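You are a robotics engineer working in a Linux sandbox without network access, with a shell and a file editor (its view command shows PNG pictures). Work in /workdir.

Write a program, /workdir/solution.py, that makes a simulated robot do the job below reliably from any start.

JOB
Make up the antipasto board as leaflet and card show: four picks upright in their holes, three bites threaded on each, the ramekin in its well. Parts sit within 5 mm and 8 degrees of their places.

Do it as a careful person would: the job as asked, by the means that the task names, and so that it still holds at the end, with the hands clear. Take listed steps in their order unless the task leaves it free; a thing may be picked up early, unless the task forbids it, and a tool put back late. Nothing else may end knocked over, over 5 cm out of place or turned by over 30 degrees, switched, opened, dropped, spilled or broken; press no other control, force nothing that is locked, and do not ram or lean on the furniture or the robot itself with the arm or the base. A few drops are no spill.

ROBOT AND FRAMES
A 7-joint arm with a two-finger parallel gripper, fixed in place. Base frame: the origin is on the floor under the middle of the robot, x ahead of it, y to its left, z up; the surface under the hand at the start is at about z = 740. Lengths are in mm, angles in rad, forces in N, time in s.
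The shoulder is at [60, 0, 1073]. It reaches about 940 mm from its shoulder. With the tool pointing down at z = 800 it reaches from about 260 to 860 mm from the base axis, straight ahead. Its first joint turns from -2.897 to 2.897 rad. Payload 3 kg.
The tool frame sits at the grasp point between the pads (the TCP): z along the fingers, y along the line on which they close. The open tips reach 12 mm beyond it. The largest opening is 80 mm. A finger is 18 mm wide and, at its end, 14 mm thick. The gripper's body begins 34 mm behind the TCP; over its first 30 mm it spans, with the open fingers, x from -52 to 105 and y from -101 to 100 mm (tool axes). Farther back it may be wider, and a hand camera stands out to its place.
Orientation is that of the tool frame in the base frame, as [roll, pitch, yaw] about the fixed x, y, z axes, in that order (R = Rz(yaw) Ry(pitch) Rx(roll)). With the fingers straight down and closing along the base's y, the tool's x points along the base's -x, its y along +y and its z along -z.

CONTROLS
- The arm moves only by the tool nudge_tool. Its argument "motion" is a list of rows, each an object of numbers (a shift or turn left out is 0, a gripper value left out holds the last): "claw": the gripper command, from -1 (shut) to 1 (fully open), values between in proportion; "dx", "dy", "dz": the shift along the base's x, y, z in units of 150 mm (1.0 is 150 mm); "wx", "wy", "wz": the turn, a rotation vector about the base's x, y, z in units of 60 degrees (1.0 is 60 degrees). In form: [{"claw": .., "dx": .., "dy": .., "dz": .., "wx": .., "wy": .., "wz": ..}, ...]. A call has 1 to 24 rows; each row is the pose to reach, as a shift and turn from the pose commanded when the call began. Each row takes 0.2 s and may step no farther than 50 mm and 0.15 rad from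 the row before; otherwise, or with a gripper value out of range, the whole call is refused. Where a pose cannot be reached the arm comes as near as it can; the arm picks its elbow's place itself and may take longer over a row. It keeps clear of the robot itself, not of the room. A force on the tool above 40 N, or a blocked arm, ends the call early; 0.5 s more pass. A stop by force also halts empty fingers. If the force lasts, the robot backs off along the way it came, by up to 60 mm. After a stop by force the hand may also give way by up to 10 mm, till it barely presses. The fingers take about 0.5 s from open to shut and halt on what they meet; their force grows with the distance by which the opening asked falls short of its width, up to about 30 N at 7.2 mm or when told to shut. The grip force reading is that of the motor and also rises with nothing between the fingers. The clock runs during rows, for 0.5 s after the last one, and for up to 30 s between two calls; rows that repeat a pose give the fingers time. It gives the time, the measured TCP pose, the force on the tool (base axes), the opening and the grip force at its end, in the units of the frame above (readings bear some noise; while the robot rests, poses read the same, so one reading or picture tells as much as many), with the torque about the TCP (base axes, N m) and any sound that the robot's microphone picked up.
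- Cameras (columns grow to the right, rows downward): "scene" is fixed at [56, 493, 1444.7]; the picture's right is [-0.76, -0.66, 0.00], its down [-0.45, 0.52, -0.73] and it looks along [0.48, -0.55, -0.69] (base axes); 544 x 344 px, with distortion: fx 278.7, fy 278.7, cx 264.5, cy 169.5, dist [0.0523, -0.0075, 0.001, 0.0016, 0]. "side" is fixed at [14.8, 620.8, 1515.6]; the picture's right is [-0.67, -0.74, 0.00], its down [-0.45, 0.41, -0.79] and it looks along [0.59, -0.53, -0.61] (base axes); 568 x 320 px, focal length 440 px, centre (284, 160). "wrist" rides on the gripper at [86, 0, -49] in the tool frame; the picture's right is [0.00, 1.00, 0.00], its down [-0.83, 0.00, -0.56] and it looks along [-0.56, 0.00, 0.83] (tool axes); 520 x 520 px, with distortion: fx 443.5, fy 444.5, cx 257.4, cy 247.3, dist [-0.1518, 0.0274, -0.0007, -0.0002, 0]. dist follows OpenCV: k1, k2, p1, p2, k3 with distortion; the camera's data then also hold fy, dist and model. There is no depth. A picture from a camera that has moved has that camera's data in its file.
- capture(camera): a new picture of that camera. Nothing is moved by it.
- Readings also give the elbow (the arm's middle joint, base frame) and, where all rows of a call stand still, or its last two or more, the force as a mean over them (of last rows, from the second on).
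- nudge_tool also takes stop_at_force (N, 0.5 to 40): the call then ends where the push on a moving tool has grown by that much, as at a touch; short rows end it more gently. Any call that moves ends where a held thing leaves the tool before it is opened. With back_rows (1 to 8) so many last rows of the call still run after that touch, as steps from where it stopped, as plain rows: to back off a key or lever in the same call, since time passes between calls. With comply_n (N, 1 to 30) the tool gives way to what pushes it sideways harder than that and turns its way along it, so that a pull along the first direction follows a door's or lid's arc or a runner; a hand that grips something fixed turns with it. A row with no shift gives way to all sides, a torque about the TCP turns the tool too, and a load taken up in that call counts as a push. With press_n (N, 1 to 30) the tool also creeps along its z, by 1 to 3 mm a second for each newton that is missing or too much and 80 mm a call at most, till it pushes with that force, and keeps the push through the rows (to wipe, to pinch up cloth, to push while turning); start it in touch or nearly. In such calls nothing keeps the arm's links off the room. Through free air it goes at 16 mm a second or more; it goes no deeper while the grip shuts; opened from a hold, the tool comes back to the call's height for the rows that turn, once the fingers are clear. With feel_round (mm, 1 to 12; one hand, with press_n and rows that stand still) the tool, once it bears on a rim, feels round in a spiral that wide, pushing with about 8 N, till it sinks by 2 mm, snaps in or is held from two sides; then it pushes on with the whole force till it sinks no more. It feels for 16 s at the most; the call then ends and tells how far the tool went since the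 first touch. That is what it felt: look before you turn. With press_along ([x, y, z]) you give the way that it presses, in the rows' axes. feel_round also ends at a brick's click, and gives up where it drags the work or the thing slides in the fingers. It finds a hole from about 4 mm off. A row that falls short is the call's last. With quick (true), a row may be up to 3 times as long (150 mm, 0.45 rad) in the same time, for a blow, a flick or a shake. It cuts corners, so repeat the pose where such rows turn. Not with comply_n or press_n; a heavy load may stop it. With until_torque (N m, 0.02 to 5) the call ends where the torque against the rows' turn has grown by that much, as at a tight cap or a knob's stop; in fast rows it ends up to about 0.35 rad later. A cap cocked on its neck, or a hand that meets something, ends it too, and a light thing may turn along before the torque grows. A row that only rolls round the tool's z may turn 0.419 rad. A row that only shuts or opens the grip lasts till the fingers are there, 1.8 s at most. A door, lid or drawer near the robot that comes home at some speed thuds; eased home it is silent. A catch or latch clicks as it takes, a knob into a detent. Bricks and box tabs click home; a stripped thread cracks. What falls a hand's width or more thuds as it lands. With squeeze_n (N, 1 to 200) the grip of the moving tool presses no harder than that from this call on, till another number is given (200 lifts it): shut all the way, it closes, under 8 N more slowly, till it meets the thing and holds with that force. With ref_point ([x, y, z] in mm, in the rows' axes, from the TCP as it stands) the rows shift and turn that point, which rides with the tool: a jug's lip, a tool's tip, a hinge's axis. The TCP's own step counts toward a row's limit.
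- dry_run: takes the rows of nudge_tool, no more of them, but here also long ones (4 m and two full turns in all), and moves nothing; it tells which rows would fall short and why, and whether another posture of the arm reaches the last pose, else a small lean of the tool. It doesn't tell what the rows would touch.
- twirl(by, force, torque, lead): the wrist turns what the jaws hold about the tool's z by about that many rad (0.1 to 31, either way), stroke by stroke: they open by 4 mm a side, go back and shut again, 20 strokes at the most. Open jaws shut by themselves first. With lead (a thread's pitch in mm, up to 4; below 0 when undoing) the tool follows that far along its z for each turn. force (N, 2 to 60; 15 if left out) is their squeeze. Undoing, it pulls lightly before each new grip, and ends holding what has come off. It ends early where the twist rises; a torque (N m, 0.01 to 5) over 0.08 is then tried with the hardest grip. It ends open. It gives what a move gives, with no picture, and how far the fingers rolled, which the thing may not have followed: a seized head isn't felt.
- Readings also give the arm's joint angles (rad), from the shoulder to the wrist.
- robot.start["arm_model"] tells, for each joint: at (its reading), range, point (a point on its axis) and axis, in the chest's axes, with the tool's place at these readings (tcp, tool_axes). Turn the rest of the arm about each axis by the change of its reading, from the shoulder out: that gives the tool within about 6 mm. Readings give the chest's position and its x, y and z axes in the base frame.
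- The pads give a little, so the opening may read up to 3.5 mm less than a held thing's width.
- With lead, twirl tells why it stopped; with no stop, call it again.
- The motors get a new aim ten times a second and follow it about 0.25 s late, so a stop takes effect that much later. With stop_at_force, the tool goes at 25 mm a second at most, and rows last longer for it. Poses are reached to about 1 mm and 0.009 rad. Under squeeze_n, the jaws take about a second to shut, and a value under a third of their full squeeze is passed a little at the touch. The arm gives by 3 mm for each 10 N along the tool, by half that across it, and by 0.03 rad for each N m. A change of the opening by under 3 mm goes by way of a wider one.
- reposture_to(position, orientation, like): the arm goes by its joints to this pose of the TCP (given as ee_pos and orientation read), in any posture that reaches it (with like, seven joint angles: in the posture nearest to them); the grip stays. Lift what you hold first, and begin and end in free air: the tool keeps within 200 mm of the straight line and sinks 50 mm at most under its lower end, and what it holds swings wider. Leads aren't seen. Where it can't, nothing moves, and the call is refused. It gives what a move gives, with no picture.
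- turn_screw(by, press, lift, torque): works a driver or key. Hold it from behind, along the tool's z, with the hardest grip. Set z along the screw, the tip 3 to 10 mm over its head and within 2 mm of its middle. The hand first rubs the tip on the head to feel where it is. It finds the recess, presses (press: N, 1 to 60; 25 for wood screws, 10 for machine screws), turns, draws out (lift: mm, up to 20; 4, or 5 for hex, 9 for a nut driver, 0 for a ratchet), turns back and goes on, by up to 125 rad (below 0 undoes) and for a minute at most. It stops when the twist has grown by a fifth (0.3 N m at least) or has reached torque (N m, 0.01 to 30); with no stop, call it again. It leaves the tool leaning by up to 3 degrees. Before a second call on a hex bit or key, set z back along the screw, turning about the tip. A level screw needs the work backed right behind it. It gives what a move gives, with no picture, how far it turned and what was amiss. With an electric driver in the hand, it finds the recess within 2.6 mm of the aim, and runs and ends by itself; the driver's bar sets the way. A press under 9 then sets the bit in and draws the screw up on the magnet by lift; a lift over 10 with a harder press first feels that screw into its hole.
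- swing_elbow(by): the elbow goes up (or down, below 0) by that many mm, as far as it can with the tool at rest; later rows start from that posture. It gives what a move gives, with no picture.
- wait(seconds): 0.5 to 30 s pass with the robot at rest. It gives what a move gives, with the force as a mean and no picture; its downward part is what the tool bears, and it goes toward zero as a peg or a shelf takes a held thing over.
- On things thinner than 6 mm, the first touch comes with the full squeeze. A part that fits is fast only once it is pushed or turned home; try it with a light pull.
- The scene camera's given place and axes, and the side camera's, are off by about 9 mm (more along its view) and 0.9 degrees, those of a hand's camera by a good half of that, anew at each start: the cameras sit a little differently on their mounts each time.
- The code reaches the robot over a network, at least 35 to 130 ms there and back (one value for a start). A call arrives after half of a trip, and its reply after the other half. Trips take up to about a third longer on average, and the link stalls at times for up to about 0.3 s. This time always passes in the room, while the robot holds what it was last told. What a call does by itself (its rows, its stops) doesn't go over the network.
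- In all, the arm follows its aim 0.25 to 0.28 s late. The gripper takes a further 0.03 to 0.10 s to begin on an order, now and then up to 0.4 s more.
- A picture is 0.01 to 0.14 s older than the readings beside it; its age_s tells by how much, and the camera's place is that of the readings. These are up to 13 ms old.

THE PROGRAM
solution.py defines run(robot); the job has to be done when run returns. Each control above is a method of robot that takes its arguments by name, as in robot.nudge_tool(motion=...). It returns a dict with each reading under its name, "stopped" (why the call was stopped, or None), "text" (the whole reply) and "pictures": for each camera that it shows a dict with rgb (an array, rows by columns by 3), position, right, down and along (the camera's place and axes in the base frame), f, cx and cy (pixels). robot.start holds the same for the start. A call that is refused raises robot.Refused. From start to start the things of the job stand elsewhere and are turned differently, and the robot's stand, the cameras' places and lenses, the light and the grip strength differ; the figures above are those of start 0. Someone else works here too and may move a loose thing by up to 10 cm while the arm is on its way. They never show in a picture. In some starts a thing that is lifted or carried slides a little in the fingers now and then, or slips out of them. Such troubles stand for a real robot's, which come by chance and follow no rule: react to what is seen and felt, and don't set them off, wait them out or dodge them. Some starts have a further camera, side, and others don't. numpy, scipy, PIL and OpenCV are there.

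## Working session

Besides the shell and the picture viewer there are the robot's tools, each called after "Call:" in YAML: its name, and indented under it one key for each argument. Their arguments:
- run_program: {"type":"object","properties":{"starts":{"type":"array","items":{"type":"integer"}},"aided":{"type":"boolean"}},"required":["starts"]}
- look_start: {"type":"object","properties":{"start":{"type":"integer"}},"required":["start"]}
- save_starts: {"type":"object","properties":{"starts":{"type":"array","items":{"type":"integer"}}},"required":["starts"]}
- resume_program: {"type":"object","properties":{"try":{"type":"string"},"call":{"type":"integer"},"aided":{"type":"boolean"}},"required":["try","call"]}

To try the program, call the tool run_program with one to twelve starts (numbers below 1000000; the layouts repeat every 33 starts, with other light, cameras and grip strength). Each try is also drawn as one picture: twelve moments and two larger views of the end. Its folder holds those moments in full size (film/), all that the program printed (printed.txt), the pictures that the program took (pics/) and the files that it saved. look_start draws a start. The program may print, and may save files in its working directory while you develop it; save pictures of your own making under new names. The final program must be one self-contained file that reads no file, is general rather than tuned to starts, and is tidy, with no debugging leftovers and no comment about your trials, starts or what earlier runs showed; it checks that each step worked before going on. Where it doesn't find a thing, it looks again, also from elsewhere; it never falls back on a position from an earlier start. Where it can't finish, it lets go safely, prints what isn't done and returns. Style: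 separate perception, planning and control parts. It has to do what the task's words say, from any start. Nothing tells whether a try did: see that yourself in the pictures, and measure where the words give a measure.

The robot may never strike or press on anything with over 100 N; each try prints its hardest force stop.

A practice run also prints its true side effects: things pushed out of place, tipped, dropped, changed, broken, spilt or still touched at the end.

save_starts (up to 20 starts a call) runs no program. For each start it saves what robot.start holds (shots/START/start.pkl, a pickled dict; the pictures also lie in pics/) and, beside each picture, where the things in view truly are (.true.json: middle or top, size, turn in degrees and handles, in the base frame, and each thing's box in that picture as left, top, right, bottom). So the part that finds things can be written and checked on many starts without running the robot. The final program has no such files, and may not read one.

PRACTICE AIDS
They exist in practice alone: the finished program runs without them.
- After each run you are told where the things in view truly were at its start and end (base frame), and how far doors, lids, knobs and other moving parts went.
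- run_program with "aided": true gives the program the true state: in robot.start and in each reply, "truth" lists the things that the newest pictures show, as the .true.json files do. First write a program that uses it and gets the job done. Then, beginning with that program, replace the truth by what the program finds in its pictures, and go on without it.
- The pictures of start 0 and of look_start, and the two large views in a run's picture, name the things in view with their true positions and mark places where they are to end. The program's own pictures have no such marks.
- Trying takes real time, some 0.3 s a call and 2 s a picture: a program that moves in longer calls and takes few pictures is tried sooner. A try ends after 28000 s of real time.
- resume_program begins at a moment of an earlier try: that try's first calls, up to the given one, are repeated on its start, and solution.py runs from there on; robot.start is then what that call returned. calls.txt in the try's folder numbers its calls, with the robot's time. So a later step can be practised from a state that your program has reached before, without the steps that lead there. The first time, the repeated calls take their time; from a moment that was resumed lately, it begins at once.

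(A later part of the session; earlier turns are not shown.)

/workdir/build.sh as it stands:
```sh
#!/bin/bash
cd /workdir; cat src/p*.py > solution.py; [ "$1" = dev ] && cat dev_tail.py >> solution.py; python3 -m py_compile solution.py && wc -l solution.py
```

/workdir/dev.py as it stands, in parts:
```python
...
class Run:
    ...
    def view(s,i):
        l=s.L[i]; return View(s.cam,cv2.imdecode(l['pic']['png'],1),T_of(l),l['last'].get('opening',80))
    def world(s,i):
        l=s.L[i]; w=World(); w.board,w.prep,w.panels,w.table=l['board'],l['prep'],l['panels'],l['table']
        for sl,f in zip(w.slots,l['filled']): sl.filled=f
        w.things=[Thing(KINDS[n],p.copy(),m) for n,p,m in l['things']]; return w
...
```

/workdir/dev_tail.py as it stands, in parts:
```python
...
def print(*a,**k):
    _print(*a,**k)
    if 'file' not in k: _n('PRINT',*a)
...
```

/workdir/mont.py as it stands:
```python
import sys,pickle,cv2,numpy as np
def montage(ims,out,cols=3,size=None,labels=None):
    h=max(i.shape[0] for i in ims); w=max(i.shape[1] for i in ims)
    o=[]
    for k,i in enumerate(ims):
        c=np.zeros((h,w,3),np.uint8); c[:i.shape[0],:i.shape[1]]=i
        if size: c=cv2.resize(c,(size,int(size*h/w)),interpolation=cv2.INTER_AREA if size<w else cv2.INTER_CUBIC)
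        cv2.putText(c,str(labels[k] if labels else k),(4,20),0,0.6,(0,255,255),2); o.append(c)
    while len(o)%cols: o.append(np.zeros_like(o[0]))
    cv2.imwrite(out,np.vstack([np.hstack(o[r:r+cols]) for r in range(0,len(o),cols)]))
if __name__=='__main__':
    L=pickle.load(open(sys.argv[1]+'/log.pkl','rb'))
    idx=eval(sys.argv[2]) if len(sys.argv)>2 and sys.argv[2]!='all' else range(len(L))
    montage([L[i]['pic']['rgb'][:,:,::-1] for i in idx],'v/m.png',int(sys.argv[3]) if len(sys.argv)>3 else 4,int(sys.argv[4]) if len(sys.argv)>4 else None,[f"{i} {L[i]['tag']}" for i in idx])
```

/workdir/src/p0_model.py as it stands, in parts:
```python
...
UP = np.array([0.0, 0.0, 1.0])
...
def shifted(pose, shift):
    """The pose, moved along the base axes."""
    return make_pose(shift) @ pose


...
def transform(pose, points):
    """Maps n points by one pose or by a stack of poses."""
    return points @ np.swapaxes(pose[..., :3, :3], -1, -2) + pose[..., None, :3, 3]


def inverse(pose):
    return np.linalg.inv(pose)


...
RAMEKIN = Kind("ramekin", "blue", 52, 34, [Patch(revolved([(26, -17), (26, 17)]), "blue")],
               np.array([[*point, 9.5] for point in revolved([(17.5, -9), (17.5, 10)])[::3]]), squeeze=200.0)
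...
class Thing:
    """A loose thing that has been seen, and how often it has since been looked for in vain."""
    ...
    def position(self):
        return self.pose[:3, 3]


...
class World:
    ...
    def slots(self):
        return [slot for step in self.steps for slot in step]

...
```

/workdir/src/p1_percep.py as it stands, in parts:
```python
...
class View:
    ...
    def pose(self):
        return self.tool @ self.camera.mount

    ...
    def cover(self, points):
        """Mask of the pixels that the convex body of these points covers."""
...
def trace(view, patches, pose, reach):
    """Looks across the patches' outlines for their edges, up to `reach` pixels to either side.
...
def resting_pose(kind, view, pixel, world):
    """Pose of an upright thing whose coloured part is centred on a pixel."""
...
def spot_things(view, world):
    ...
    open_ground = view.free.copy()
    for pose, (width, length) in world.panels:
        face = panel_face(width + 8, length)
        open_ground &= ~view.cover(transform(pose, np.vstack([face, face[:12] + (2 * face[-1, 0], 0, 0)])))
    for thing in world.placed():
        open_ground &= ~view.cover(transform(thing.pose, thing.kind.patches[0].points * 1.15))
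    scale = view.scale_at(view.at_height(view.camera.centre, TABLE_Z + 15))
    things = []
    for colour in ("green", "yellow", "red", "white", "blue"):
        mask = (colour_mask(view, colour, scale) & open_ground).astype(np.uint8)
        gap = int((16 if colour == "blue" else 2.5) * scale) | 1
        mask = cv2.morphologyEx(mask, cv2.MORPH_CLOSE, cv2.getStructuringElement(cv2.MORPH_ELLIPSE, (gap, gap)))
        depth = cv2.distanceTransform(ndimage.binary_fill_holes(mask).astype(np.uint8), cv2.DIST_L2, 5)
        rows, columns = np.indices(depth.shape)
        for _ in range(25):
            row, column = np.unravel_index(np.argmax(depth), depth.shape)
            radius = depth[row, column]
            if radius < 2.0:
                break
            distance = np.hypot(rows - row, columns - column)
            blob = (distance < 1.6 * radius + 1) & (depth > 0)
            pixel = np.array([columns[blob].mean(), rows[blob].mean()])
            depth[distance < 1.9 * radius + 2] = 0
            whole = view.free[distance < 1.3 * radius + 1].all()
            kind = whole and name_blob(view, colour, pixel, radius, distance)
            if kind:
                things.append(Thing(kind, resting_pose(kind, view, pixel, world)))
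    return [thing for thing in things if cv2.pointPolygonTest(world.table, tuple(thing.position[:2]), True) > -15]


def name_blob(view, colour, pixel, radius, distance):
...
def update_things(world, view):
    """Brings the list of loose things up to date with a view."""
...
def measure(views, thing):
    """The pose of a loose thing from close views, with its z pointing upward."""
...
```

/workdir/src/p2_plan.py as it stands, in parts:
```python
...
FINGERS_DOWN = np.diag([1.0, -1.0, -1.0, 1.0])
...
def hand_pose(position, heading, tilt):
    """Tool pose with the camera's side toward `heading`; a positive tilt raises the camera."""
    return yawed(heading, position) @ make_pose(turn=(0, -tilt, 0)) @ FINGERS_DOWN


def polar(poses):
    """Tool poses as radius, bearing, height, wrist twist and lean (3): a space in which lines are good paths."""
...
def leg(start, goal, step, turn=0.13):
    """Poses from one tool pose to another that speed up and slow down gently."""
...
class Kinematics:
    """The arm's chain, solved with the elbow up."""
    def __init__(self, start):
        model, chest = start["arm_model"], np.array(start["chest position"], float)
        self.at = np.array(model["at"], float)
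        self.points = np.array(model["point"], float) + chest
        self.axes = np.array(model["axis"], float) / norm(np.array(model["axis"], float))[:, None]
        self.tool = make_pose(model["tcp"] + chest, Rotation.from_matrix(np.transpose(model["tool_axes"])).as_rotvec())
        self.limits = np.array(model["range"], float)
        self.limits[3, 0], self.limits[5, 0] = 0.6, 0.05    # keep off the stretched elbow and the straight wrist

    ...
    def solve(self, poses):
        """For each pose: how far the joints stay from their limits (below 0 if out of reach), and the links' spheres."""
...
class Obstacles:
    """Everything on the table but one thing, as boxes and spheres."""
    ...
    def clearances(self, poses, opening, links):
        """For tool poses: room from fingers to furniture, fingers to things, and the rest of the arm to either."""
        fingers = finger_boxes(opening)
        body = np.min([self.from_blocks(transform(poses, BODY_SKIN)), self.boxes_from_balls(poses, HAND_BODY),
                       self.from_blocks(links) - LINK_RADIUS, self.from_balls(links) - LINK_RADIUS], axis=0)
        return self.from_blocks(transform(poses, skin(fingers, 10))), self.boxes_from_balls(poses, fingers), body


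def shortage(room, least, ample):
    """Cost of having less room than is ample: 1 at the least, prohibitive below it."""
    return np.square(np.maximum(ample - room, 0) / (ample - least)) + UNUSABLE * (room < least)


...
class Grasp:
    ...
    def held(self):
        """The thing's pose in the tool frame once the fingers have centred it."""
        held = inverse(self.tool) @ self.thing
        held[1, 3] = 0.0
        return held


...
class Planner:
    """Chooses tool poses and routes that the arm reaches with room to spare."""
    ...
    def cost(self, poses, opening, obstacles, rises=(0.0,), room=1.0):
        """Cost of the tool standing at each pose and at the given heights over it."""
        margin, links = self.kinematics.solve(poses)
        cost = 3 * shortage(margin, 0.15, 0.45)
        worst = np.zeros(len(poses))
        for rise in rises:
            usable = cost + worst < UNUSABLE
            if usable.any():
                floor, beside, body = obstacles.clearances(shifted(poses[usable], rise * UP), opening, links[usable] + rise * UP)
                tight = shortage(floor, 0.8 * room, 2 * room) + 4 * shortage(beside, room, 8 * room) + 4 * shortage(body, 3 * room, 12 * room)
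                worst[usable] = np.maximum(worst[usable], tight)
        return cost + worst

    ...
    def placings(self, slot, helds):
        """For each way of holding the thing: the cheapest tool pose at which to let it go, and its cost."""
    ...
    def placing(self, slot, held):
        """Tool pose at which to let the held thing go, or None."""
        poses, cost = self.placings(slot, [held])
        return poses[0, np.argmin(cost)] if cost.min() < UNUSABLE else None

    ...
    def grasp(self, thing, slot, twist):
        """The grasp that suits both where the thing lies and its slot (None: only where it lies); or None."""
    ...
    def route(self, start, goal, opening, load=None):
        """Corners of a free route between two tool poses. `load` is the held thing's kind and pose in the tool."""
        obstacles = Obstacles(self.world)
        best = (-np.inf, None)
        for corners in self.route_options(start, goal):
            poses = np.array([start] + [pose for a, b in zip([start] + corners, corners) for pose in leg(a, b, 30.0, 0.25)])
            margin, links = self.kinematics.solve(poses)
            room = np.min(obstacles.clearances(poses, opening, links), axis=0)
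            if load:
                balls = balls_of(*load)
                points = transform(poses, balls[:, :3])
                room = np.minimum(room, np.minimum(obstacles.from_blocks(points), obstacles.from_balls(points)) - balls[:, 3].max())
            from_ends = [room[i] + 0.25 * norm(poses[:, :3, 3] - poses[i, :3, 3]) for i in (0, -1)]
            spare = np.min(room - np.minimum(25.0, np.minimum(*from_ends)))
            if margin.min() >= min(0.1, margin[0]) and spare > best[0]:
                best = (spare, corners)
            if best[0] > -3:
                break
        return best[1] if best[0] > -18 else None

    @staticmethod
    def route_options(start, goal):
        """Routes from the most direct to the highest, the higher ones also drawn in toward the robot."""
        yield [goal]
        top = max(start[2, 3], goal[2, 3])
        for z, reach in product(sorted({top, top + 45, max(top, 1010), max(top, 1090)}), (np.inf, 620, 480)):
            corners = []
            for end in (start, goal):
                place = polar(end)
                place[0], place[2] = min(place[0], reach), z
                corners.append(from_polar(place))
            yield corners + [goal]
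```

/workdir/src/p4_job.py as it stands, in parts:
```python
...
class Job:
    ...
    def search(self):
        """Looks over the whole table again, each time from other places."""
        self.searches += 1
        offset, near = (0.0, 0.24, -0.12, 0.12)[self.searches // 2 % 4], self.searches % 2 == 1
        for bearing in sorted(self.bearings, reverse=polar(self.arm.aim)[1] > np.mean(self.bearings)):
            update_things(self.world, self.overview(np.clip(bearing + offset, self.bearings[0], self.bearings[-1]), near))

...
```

Call:
run_program:
  starts: [14,0,1,2]
  aided: true

```text
start 14: the program ran to its end; ended at 719 s after 366 calls; force stops 0; side effects: none; picture: runs/011_start14/film.png
truly, at the start (base frame, mm): antipasto board middle [569.0, 117.0, 756.0], turned 86.0 degrees; cocktail pick middle [556.0, 441.0, 812.0], turned -98.0 degrees; cocktail pick middle [551.0, 402.0, 812.0], turned -98.0 degrees; cocktail pick middle [546.0, 362.0, 812.0], turned -98.0 degrees; cocktail pick middle [541.0, 322.0, 812.0], turned -98.0 degrees; olive ramekin middle [633.0, 342.0, 757.0], turned -161.0 degrees; mozzarella ball middle [701.0, -302.0, 762.0], turned 3.0 degrees; cherry tomato middle [447.0, -307.0, 752.0], turned -148.0 degrees; green olive middle [508.0, -221.0, 750.0], turned -88.0 degrees; salami chunk middle [772.0, -129.0, 748.0], turned -159.0 degrees; cheese cube middle [678.0, 31.0, 750.0], turned 151.0 degrees; green olive middle [677.0, -58.0, 752.0], turned -119.0 degrees; mozzarella ball middle [572.0, -192.0, 762.0], turned 88.0 degrees; cherry tomato middle [654.0, -293.0, 762.0], turned -90.0 degrees; green olive middle [634.0, -246.0, 762.0], turned 102.0 degrees; salami chunk middle [408.0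, -248.0, 748.0], turned 19.0 degrees
truly, at the end (base frame, mm): antipasto board middle [569.0, 117.0, 756.0], turned 86.0 degrees; cocktail pick middle [573.0, 166.0, 816.0], turned -43.0 degrees; cocktail pick middle [568.0, 108.0, 816.0], turned -179.0 degrees; cocktail pick middle [564.0, 50.0, 816.0], turned -53.0 degrees; cocktail pick middle [560.0, -8.0, 816.0], turned -159.0 degrees; olive ramekin middle [577.0, 230.0, 771.0], turned 95.0 degrees; mozzarella ball middle [568.0, 108.0, 798.0], turned -92.0 degrees; cherry tomato middle [560.0, -9.0, 823.0], turned -63.0 degrees; green olive middle [564.0, 49.0, 834.0], turned 158.0 degrees; salami chunk middle [573.0, 166.0, 794.0], turned -164.0 degrees; cheese cube middle [572.0, 166.0, 812.0], turned -4.0 degrees; green olive middle [574.0, 166.0, 834.0], turned 147.0 degrees; mozzarella ball middle [560.0, -8.0, 798.0], turned 143.0 degrees; cherry tomato middle [569.0, 108.0, 823.0], turned 25.0 degrees; green olive middle [569.0, 108.0, 847.0], turned -7.0 degrees; salami chunk middle [564.0, 50.0, 794.0], turned 75.0 degrees
The board is made up.

start 0: the program ran to its end; ended at 1029 s after 518 calls; force stops 0; side effects: none; picture: runs/011_start0/film.png
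truly, at the start (base frame, mm): antipasto board middle [686.0, 152.0, 756.0], turned 99.0 degrees; cocktail pick middle [638.0, 513.0, 812.0], turned -105.0 degrees; cocktail pick middle [628.0, 474.0, 812.0], turned -105.0 degrees; cocktail pick middle [617.0, 435.0, 812.0], turned -105.0 degrees; cocktail pick middle [607.0, 397.0, 812.0], turned -105.0 degrees; olive ramekin middle [791.0, 507.0, 757.0], turned 7.0 degrees; mozzarella ball middle [717.0, -271.0, 762.0], turned -9.0 degrees; cherry tomato middle [721.0, -376.0, 752.0], turned -49.0 degrees; green olive middle [523.0, -177.0, 752.0], turned -41.0 degrees; salami chunk middle [586.0, -206.0, 758.0], turned -76.0 degrees; cheese cube middle [498.0, -110.0, 750.0], turned -133.0 degrees; green olive middle [497.0, 212.0, 752.0], turned -100.0 degrees; mozzarella ball middle [826.0, -227.0, 752.0], turned -163.0 degrees; cherry tomato middle [810.0, -157.0, 752.0], turned 47.0 degrees; green olive middle [555.0, 117.0, 752.0], turned -175.0 degrees; salami chunk middle [637.0, -348.0, 748.0], turned 129.0 degrees
truly, at the end (base frame, mm): antipasto board middle [686.0, 152.0, 756.0], turned 99.0 degrees; cocktail pick middle [679.0, 201.0, 816.0], turned -47.0 degrees; cocktail pick middle [688.0, 143.0, 816.0], turned -162.0 degrees; cocktail pick middle [696.0, 86.0, 816.0], turned 116.0 degrees; cocktail pick middle [705.0, 29.0, 816.0], turned -126.0 degrees; olive ramekin middle [791.0, 507.0, 757.0], turned 7.0 degrees; mozzarella ball middle [705.0, 29.0, 798.0], turned -121.0 degrees; cherry tomato middle [706.0, 28.0, 823.0], turned -86.0 degrees; green olive middle [705.0, 28.0, 847.0], turned -152.0 degrees; salami chunk middle [696.0, 87.0, 794.0], turned -158.0 degrees; cheese cube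 middle [696.0, 86.0, 812.0], turned 98.0 degrees; green olive middle [679.0, 201.0, 834.0], turned -152.0 degrees; mozzarella ball middle [688.0, 143.0, 798.0], turned -155.0 degrees; cherry tomato middle [688.0, 143.0, 823.0], turned 25.0 degrees; green olive middle [696.0, 86.0, 834.0], turned -121.0 degrees; salami chunk middle [679.0, 200.0, 794.0], turned 153.0 degrees
mozzarella on pick 1: the fingers shut to 0.0 mm, which is not a mozzarella
ramekin in its well: found no free route
ramekin in its well: found no grasp for the ramekin
ramekin in its well: found no free route
ramekin in its well: found no free route
ramekin in its well: found no free route
ramekin in its well: found no free route
ramekin in its well: found no free route
ramekin in its well: found no free route
ramekin in its well: found no free route
ramekin in its well: found no free route
ramekin in its well: found no free route
Giving up: too many setbacks in one step
Not done: ramekin in its well

start 1: the program ran to its end; ended at 719 s after 375 calls; force stops 0; side effects: none; picture: runs/011_start1/film.png
truly, at the start (base frame, mm): antipasto board middle [435.0, 181.0, 756.0], turned -3.0 degrees; cocktail pick middle [530.0, 625.0, 812.0], turned -80.0 degrees; cocktail pick middle [536.0, 586.0, 812.0], turned -80.0 degrees; cocktail pick middle [543.0, 546.0, 812.0], turned -80.0 degrees; cocktail pick middle [550.0, 507.0, 812.0], turned -80.0 degrees; olive ramekin middle [537.0, 316.0, 757.0], turned -141.0 degrees; mozzarella ball middle [705.0, 37.0, 762.0], turned 130.0 degrees; cherry tomato middle [763.0, -133.0, 752.0], turned 177.0 degrees; green olive middle [731.0, 93.0, 752.0], turned -157.0 degrees; salami chunk middle [456.0, 70.0, 748.0],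 turned 54.0 degrees; cheese cube middle [533.0, -136.0, 760.0], turned 62.0 degrees; green olive middle [658.0, 36.0, 762.0], turned 68.0 degrees; mozzarella ball middle [456.0, -241.0, 752.0], turned 136.0 degrees; cherry tomato middle [615.0, -48.0, 762.0], turned 132.0 degrees; green olive middle [596.0, -279.0, 752.0], turned 124.0 degrees; salami chunk middle [708.0, -250.0, 748.0], turned -93.0 degrees
truly, at the end (base frame, mm): antipasto board middle [435.0, 181.0, 756.0], turned -3.0 degrees; cocktail pick middle [484.0, 178.0, 816.0], turned -37.0 degrees; cocktail pick middle [426.0, 181.0, 816.0], turned -11.0 degrees; cocktail pick middle [368.0, 184.0, 816.0], turned -152.0 degrees; cocktail pick middle [310.0, 187.0, 816.0], turned 0.0 degrees; olive ramekin middle [552.0, 174.0, 771.0], turned -170.0 degrees; mozzarella ball middle [426.0, 181.0, 798.0], turned 158.0 degrees; cherry tomato middle [427.0, 182.0, 823.0], turned -141.0 degrees; green olive middle [426.0, 181.0, 847.0], turned -55.0 degrees; salami chunk middle [368.0, 184.0, 794.0], turned 96.0 degrees; cheese cube middle [369.0, 185.0, 812.0], turned 87.0 degrees; green olive middle [368.0, 185.0, 834.0], turned 96.0 degrees; mozzarella ball middle [311.0, 187.0, 798.0], turned -79.0 degrees; cherry tomato middle [311.0, 187.0, 823.0], turned -162.0 degrees; green olive middle [310.0, 186.0, 847.0], turned -88.0 degrees; salami chunk middle [484.0, 178.0, 794.0], turned -126.0 degrees
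The board is made up.

start 2: the program ran to its end; ended at 738 s after 375 calls; force stops 0; side effects: none; picture: runs/011_start2/film.png
truly, at the start (base frame, mm): antipasto board middle [586.0, 58.0, 756.0], turned -98.0 degrees; cocktail pick middle [525.0, 402.0, 812.0], turned -80.0 degrees; cocktail pick middle [532.0, 362.0, 812.0], turned -80.0 degrees; cocktail pick middle [539.0, 323.0, 812.0], turned -80.0 degrees; cocktail pick middle [546.0, 284.0, 812.0], turned -80.0 degrees; olive ramekin middle [663.0, 383.0, 757.0], turned 27.0 degrees; mozzarella ball middle [721.0, 152.0, 752.0], turned 94.0 degrees; cherry tomato middle [762.0, -428.0, 752.0], turned -25.0 degrees; green olive middle [467.0, -183.0, 752.0], turned -134.0 degrees; salami chunk middle [650.0, -411.0, 748.0], turned 179.0 degrees; cheese cube middle [693.0, -159.0, 760.0], turned 25.0 degrees; green olive middle [779.0, -224.0, 752.0], turned 154.0 degrees; mozzarella ball middle [758.0, -100.0, 752.0], turned -5.0 degrees; cherry tomato middle [663.0, -477.0, 752.0], turned -32.0 degrees; green olive middle [805.0, -270.0, 752.0], turned 14.0 degrees; salami chunk middle [623.0, -243.0, 758.0], turned 108.0 degrees
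truly, at the end (base frame, mm): antipasto board middle [586.0, 58.0, 756.0], turned -98.0 degrees; cocktail pick middle [588.0, 66.0, 816.0], turned -4.0 degrees; cocktail pick middle [579.0, 9.0, 816.0], turned 180.0 degrees; cocktail pick middle [596.0, 124.0, 816.0], turned -139.0 degrees; cocktail pick middle [604.0, 181.0, 816.0], turned 177.0 degrees; olive ramekin middle [569.0, -54.0, 771.0], turned -16.0 degrees; mozzarella ball middle [605.0, 181.0, 798.0], turned -17.0 degrees; cherry tomato middle [587.0, 66.0, 823.0], turned 87.0 degrees; green olive middle [604.0, 181.0, 847.0], turned -113.0 degrees; salami chunk middle [580.0, 9.0, 794.0], turned 140.0 degrees; cheese cube middle [596.0, 124.0, 812.0], turned -7.0 degrees; green olive middle [587.0, 67.0, 847.0], turned 175.0 degrees; mozzarella ball middle [588.0, 66.0, 798.0], turned 47.0 degrees; cherry tomato middle [605.0, 181.0, 823.0], turned -71.0 degrees; green olive middle [579.0, 9.0, 834.0], turned 126.0 degrees; salami chunk middle [596.0, 124.0, 794.0], turned -140.0 degrees
ramekin in its well: found no grasp for the ramekin
The board is made up.
```

```bash
cd /workdir; cat > tr.sh <<'EOF'
#!/bin/bash
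# tr.sh run pattern before after
sed -E 's/ q \[[^]]*\]//; s/nudge //; s/.stop_at_force.: /saf /; s/STOP stopped in row ([0-9]+): the force on the tool changed.*/TOUCH \1/' runs/$1/trace.txt | grep -m${5:-1} -B$3 -A$4 -E "$2" | cut -c1-175
EOF
chmod +x tr.sh; grep -h -E "real|HEARD|keys" runs/011_*/trace.txt | cut -c1-300 | sort | uniq -c | head; for r in runs/011_*; do echo $r stops $(grep -c STOP $r/trace.txt); done; ./tr.sh 011_start0 "shut to" 14 12; ./tr.sh 011_start0 "PRINT ramekin" 8 16
```

```text
      4 keys ['stopped', 'text', 'time_s', 'ee_pos', 'orientation', 'wrist_force', 'ft_torque', 'opening', 'gripper_force', 'joint angles', 'elbow', "joints allow a turn about the tool's z of", 'chest position', 'chest axes', 'truth', 'pictures']
      1 real 1120 s
      1 real 875 s
      1 real 877 s
      1 real 888 s
runs/011_start0 stops 4
runs/011_start1 stops 7
runs/011_start14 stops 5
runs/011_start2 stops 6
94 t198 7  put_in [678.4, 201.8, 924.5] op 16.4 F [-0.1, -0.1, 0.6]  
95 pic 32 put_in 
    fit sits_in_place d [0.  0.1 0.8] [678.6 200.6 817.3] tilt 0 share 0.49/89
96 t204 24  go<look_at<examine<pick_up [705.3, -281.4, 855.3] op 41.2 F [-0.5, -0.3, -0.4]  
97 pic 33 look_at<examine<pick_up 
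98 t208 16  go<look_at<examine<pick_up [715.2, -283.9, 859.2] op 41.2 F [-0.3, -0.1, 0.2]  
99 pic 34 look_at<examine<pick_up 
    measure mozzarella [ 716.9 -270.9  762.4] tilt 0 share 0.81/162
100 t211 3  go<reach_round<pick_up [717.9, -270.3, 813.3] op 41.2 F [0.2, -0.9, 0.1]  
101 pic 35 reach_round<pick_up 
    fit reach_round d [0.  0.4 0. ] [ 717.  -270.5  762.4] tilt 0 share 0.99/106
102 t212 2  reach_round<pick_up [718.0, -269.1, 800.6] op 41.2 F [0.0, 0.7, 0.5]  
103 t215 10 {saf 4.0} reach_round<pick_up [716.9, -270.2, 763.9] op 41.2 F [0.5, -0.2, 0.4]  
104 t218 2 {'squeeze_n': 15.0} pick_up [716.4, -270.1, 763.7] op 0.0 F [-0.3, 0.4, 0.2]  
PRINT mozzarella on pick 1: the fingers shut to 0.0 mm, which is not a mozzarella
105 t219 2  free_hand [716.4, -270.1, 763.8] op 13.1 F [0.7, 0.2, -0.3]  
106 t222 13  rise_clear<free_hand [716.4, -269.7, 921.7] op 13.1 F [-0.9, 0.3, -0.4]  
107 t225 10  go<look_at<examine<pick_up [810.8, -255.7, 843.4] op 40.7 F [0.2, -0.4, 0.5]  
108 pic 36 look_at<examine<pick_up 
109 t228 5  go<look_at<examine<pick_up [710.2, -286.1, 855.4] op 40.7 F [-0.8, -0.4, -0.4]  
110 pic 37 look_at<examine<pick_up 
111 t230 5  go<look_at<examine<pick_up [647.0, -228.0, 857.1] op 40.7 F [-0.2, 0.1, -0.4]  
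112 pic 38 look_at<examine<pick_up 
113 t234 16  go<look_at<examine<pick_up [667.5, -223.1, 855.7] op 40.7 F [-0.2, 1.0, -0.2]  
114 pic 39 look_at<examine<pick_up 
    measure mozzarella [ 655.9 -212.3  763.1] tilt 0 share 0.89/160
115 t237 3  go<reach_round<pick_up [655.9, -213.8, 815.4] op 40.7 F [-0.6, -0.9, -0.3]  
360 pic 112 put_in 
    colour_share olive 0.89
361 t715 10  go<look_at<examine<pick_up [701.4, 410.8, 1021.1] op 65.3 F [-0.5, 0.1, 0.8]  
362 pic 113 look_at<examine<pick_up 
363 t720 18  go<look_at<examine<pick_up [704.6, 526.0, 861.8] op 65.3 F [-0.7, 1.1, 0.4]  
364 pic 114 look_at<examine<pick_up 
365 t721 swing 0 {'by': 150} pick_up [704.6, 526.0, 862.0] op 65.3 F [-0.7, -0.6, -0.6]  
    measure ramekin [791.2 506.7 757.1] tilt 0 share 0.83/143
PRINT ramekin in its well: found no free route
366 t724 6  rise_clear<free_hand [704.5, 525.3, 920.0] op 65.3 F [-0.7, 0.5, -0.8]  
367 t727 12  go<look_at<examine<pick_up [665.7, 467.7, 1023.0] op 65.3 F [0.0, -0.5, 0.6]  
368 pic 115 look_at<examine<pick_up 
369 t731 15  go<look_at<examine<pick_up [768.1, 395.0, 924.7] op 65.3 F [-0.4, -0.1, 0.2]  
370 pic 116 look_at<examine<pick_up 
371 t733 swing 0 {'by': 150} pick_up [768.1, 395.0, 924.8] op 65.3 F [0.6, 0.1, -1.1]  
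    measure ramekin [791.2 507.5 757.3] tilt 0 share 0.86/123
PRINT ramekin in its well: found no grasp for the ramekin
372 t736 8  go<look_at<examine<pick_up [748.1, 456.1, 879.2] op 65.3 F [0.0, -0.3, -0.4]  
373 pic 117 look_at<examine<pick_up 
374 t740 15  go<look_at<examine<pick_up [704.4, 526.3, 863.1] op 65.3 F [0.4, -0.3, 0.3]  
375 pic 118 look_at<examine<pick_up 
376 t741 swing 0 {'by': 150} pick_up [704.4, 526.3, 863.2] op 65.3 F [0.3, -0.1, 0.3]  
    measure ramekin [790.9 507.  757.6] tilt 0 share 0.77/181
PRINT ramekin in its well: found no free route
377 t743 6  rise_clear<free_hand [704.0, 525.5, 920.8] op 65.3 F [0.5, 0.0, -0.4]  
```

View /workdir/runs/011_start14/film.png

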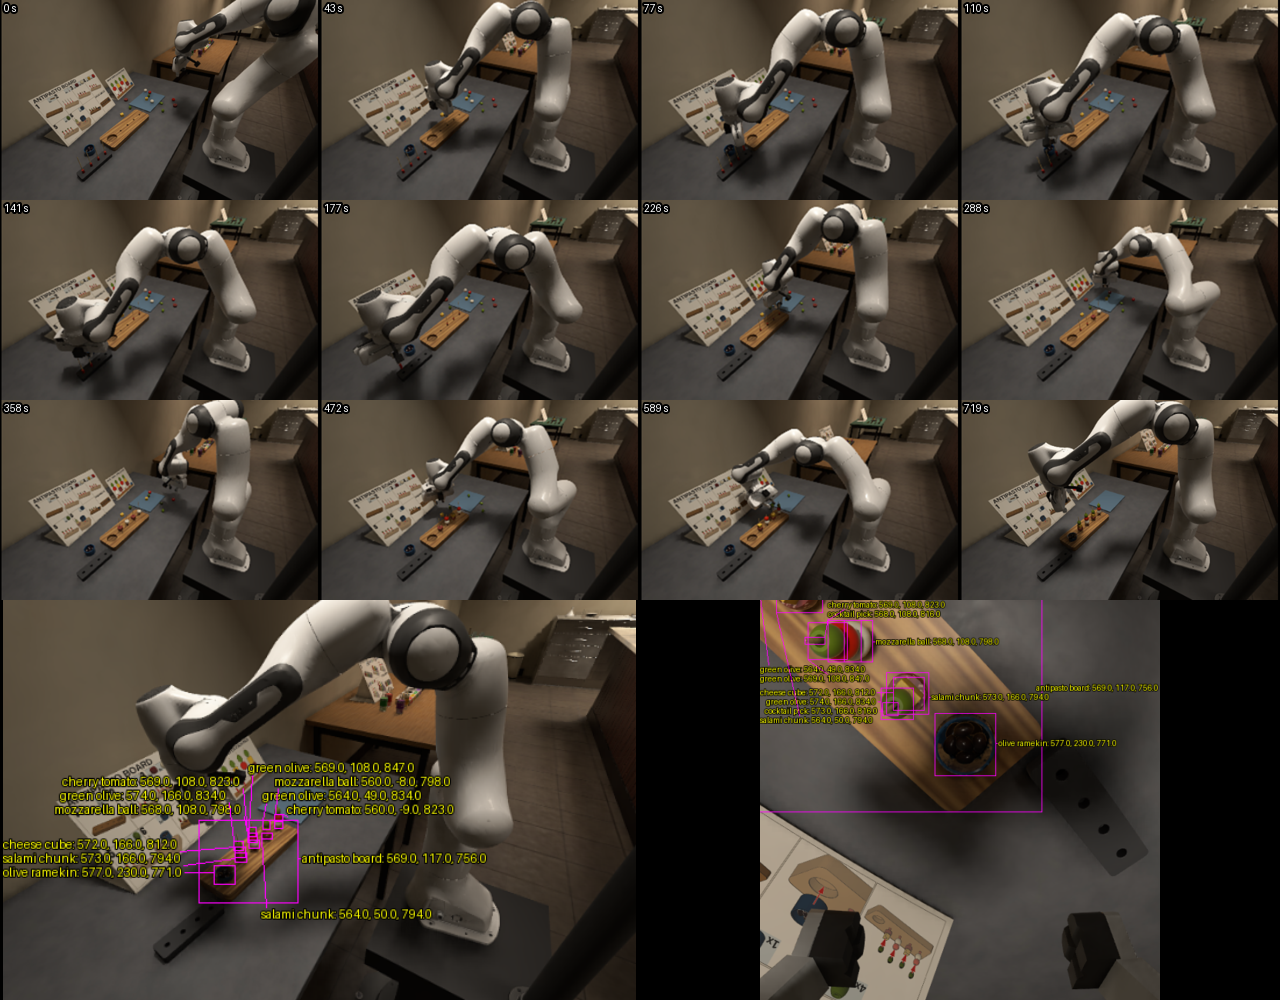

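```bash
cd /workdir; grep -h -B1 swing runs/011_*/trace.txt | grep -v pic | head -0; python3 - <<'EOF'
import re,glob
for f in sorted(glob.glob('runs/011_*/trace.txt')):
    prev=None;out=[]
    for ln in open(f):
        m=re.search(r' q (\[[^]]*\])',ln)
        if m:
            if ' swing ' in ln: out.append(prev+'->'+m.group(1))
            prev=m.group(1)
    print(f,len(out)); print('\n'.join(o.replace(', ',' ') for o in out[:3]))
EOF
cat > t12.py <<'EOF'
from dev import *
for a,i in (('011_start0',114),('011_start0',116),('011_start2',None)):
    r=Run(a)
    if i is None: i=[j for j,l in enumerate(r.L) if l.get('slot') and l['slot'][1]=='ramekin'][1]
    w=r.world(i); v=r.view(i); update_things(w,v)
    print(a,i,[(t.kind.name,t.position.round(0).tolist(),t.missed) for t in w.things])
    P=Planner(Kinematics(r.S),r.cam,w); th=[t for t in w.things if t.kind is RAMEKIN][0]
    th.pose=measure([r.view(i-1),v],th).pose
    g=P.grasp(th,w.slots[-1],0)
    if g:
        print(polar(g.tool),P.kinematics.solve(np.array([shifted(g.tool,h*UP) for h in (0,25,50,100)]))[0])
EOF
python3 t12.py
```

```text
runs/011_start0/trace.txt 17
[0.4 0.7 0.3 1.5 -0.2 1.0 -1.4]->[0.4 0.7 0.3 1.5 -0.2 1.0 -1.4]
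[0.4 0.7 0.3 1.5 -0.2 1.0 -0.8]->[0.4 0.7 0.3 1.5 -0.2 1.0 -0.8]
[-0.6 1.0 0.4 1.3 -0.2 0.9 -1.3]->[-0.5 0.9 0.3 1.3 -0.0 0.9 -1.3]
runs/011_start1/trace.txt 9
[0.4 0.8 0.5 1.3 -0.4 1.1 -2.2]->[0.5 0.8 0.4 1.3 -0.3 1.1 -2.2]
[0.6 0.6 0.2 1.6 -0.1 0.9 -0.4]->[0.6 0.6 0.2 1.6 -0.1 0.9 -0.4]
[-1.0 0.3 1.0 2.5 -0.3 0.7 -2.3]->[-0.8 0.3 0.9 2.5 -0.2 0.7 -2.4]
runs/011_start14/trace.txt 9
[0.1 0.5 0.5 1.9 -0.3 0.9 -1.3]->[0.3 0.4 0.3 1.9 -0.2 0.8 -1.4]
[0.1 0.4 -0.4 2.2 0.3 0.6 1.0]->[0.1 0.4 -0.4 2.2 0.3 0.6 1.0]
[-0.4 0.8 0.2 1.6 0.1 0.8 -1.4]->[-0.4 0.8 0.2 1.6 0.1 0.8 -1.4]
runs/011_start2/trace.txt 11
[-0.1 0.4 0.6 2.0 -0.3 0.8 -2.2]->[0.2 0.3 0.2 2.0 -0.1 0.8 -2.3]
[0.0 0.7 0.2 1.6 -0.2 0.8 -2.0]->[0.0 0.7 0.2 1.6 -0.2 0.8 -2.0]
[0.1 0.5 -0.5 2.0 0.4 0.7 0.9]->[-0.0 0.5 -0.4 2.0 0.3 0.7 1.0]
011_start0 114 [('ramekin', [792.0, 505.0, 757.0], 0)]
[884.48   0.61 777.09  -3.18  -0.    -0.7    0.  ] [0.17 0.18 0.18 0.21]
011_start0 116 [('ramekin', [791.0, 509.0, 757.0], 0)]
011_start2 106 [('ramekin', [666.0, 382.0, 757.0], 0), ('pick', [660.0, 381.0, 812.0], 0)]
```

```bash
cd /workdir; cat > t12.py <<'EOF'
from dev import *
r=Run('011_start0'); i=114
w=r.world(i); v=r.view(i); update_things(w,v)
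P=Planner(Kinematics(r.S),r.cam,w); th=w.things[0]; th.pose=measure([r.view(i-1),v],th).pose
print(P.kinematics.limits.T)
ob=Obstacles(w,but=th); b=polar(th.pose@FINGERS_DOWN)[1]
for tilt in (-40,-30,-22,-15,20,30,40,50):
    for hd in (0,0.26,-0.26,0.52,-0.52):
        h=b+hd+(np.pi if tilt<0 else 0)
        T=hand_pose(th.position+17*UP,h,np.radians(tilt)); m,links=P.kinematics.solve(T[None])
        if hd in (0,) or m[0]>0.1: print(tilt,hd,'margin %.2f'%m[0],np.ravel(ob.clearances(T[None],65,links)).round(0),'place %.1f'%P.placings(w.slots[-1],[inverse(T)@th.pose])[1].min())
g=P.grasp(th,w.slots[-1],0); start=v.tool; goal=shifted(g.tool,50*UP)
for c in P.route_options(start,goal):
    poses=np.array([start]+[p for a,b in zip([start]+c,c) for p in leg(a,b,30.,.25)]); m,l=P.kinematics.solve(poses); print(len(poses),m.min(),np.argmin(m),end='; ')
print(polar(start),polar(goal))
EOF
python3 t12.py
```

```text
[[-2.86 -1.73 -2.86  0.6  -2.86  0.05 -3.65]
 [ 2.86  1.73  2.86  3.04  2.86  3.12  2.08]]
-40 0 margin 0.03 [19. inf  1.] place 3006.1
-30 0 margin -1.00 [19. inf 22.] place 1007.9
-22 0 margin -1.00 [20. inf 31.] place 1004.9
-15 0 margin -1.00 [20. inf 53.] place 1003.0
20 0 margin -1.00 [20. inf 36.] place 1004.2
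30 0 margin -1.00 [19. inf 46.] place 1006.3
40 0 margin 0.03 [19. inf 34.] place 1006.8
50 0 margin -0.01 [20. inf 23.] place 1005.5
32 -1.0 9; 35 -1.0 10; 57 -1.0 39; 71 -1.0 46; 39 -1.0 12; 57 -1.0 39; 71 -1.0 47; 50 -1.0 16; 62 -1.0 42; 75 -1.0 48; 58 -1.0 9; 67 -0.032917598247873894 56; 78 -1.0 58; [831.98   0.68 861.8    0.95  -0.     0.4   -0.  ] [884.48   0.61 827.09  -3.18  -0.    -0.7    0.  ]
```

```bash
cd /workdir; python3 - <<'EOF'
p='src/p2_plan.py'; s=open(p).read()
s=s.replace("self.limits[3, 0], self.limits[5, 0] = 0.6, 0.05    # keep off the stretched elbow and the straight wrist",
"self.limits[3, 0], self.limits[5, 0] = 0.47, -0.4   # the stretched elbow and the wrist bent back")
s=s.replace("""        margin, links = self.kinematics.solve(poses)
        cost = 3 * shortage(margin, 0.15, 0.45)
""","""        margin, links = self.kinematics.solve(poses)
        if max(rises) > 0:
            margin = np.minimum(margin, self.kinematics.solve(shifted(poses, max(rises) * UP))[0])
        cost = 3 * shortage(margin, 0.15, 0.5)
""")
s=s.replace("for corners in self.route_options(start, goal):","for corners in self.route_options(start, goal, keep_lean=load is not None):")
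s=s.replace("""    def route_options(start, goal):""","""    def route_options(start, goal, keep_lean):""")
s=s.replace("""                place[0], place[2] = min(place[0], reach), z
""","""                if place[0] > reach and not keep_lean:
                    place[4:] = 0
                place[0], place[2] = min(place[0], reach), z
""")
open(p,'w').write(s)
p='src/p1_percep.py'; s=open(p).read()
s=s.replace("""    for colour in ("green", "yellow", "red", "white", "blue"):
""","""    for colour in ("blue", "green", "yellow", "red", "white"):
""")
s=s.replace("""                things.append(Thing(kind, resting_pose(kind, view, pixel, world)))
""","""                things.append(Thing(kind, resting_pose(kind, view, pixel, world)))
            if kind is RAMEKIN:
                open_ground &= ~view.cover(transform(things[-1].pose, kind.patches[0].points))
""")
open(p,'w').write(s)
EOF
cat > t12.py <<'EOF'
from dev import *
r=Run('011_start0')
for i in (114,116):
    w=r.world(i); v=r.view(i); update_things(w,v)
    P=Planner(Kinematics(r.S),r.cam,w); th=w.things[0]; th.pose=measure([r.view(i-1),v],th).pose
    t=time.time(); g=P.grasp(th,w.slots[-1],0); print(time.time()-t); start=v.tool; goal=shifted(g.tool,50*UP)
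    print(polar(goal),g.held[:3,3],P.kinematics.solve(g.tool[None])[0]); c=P.route(start,goal,65); print([polar(a) for a in c])
    w.things=[]; seat=P.placing(w.slots[-1],g.held); print(polar(seat),P.kinematics.solve(seat[None])[0])
    c=P.route(goal,shifted(seat,150*UP),52,(RAMEKIN,g.held)); print(c and [polar(a) for a in c])
EOF
python3 t12.py
```

```text
0.23398232460021973
[884.48   0.61 827.09  -3.18  -0.    -0.7    0.  ] [-9.    0.   18.56] [0.3]
[array([620.  ,   0.68, 861.8 ,   0.95,   0.  ,   0.  ,   0.  ]), array([620.  ,   0.61, 861.8 ,  -3.18,   0.  ,   0.  ,  -0.  ]), array([884.48,   0.61, 827.09,  -3.18,  -0.  ,  -0.7 ,   0.  ])]
[667.57   0.42 789.    -0.78   0.    -0.7   -0.  ] [0.48]
[array([667.57,   0.42, 939.  ,  -0.78,   0.  ,  -0.7 ,  -0.  ])]
0.2321631908416748
[885.2    0.61 827.23  -2.98  -0.    -0.7    0.  ] [-9.    0.   18.42] [0.26]
[array([620.  ,   0.51, 924.7 ,  -0.8 ,  -0.  ,  -0.  ,  -0.  ]), array([620.  ,   0.61, 924.7 ,  -2.98,   0.  ,   0.  ,   0.  ]), array([885.2 ,   0.61, 827.23,  -2.98,  -0.  ,  -0.7 ,   0.  ])]
[667.51   0.42 788.9   -0.78   0.    -0.7    0.  ] [0.48]
[array([667.51,   0.42, 938.9 ,  -0.78,   0.  ,  -0.7 ,   0.  ])]
```

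```bash
cd /workdir; ./build.sh dev
```

```text
1685 solution.py
```

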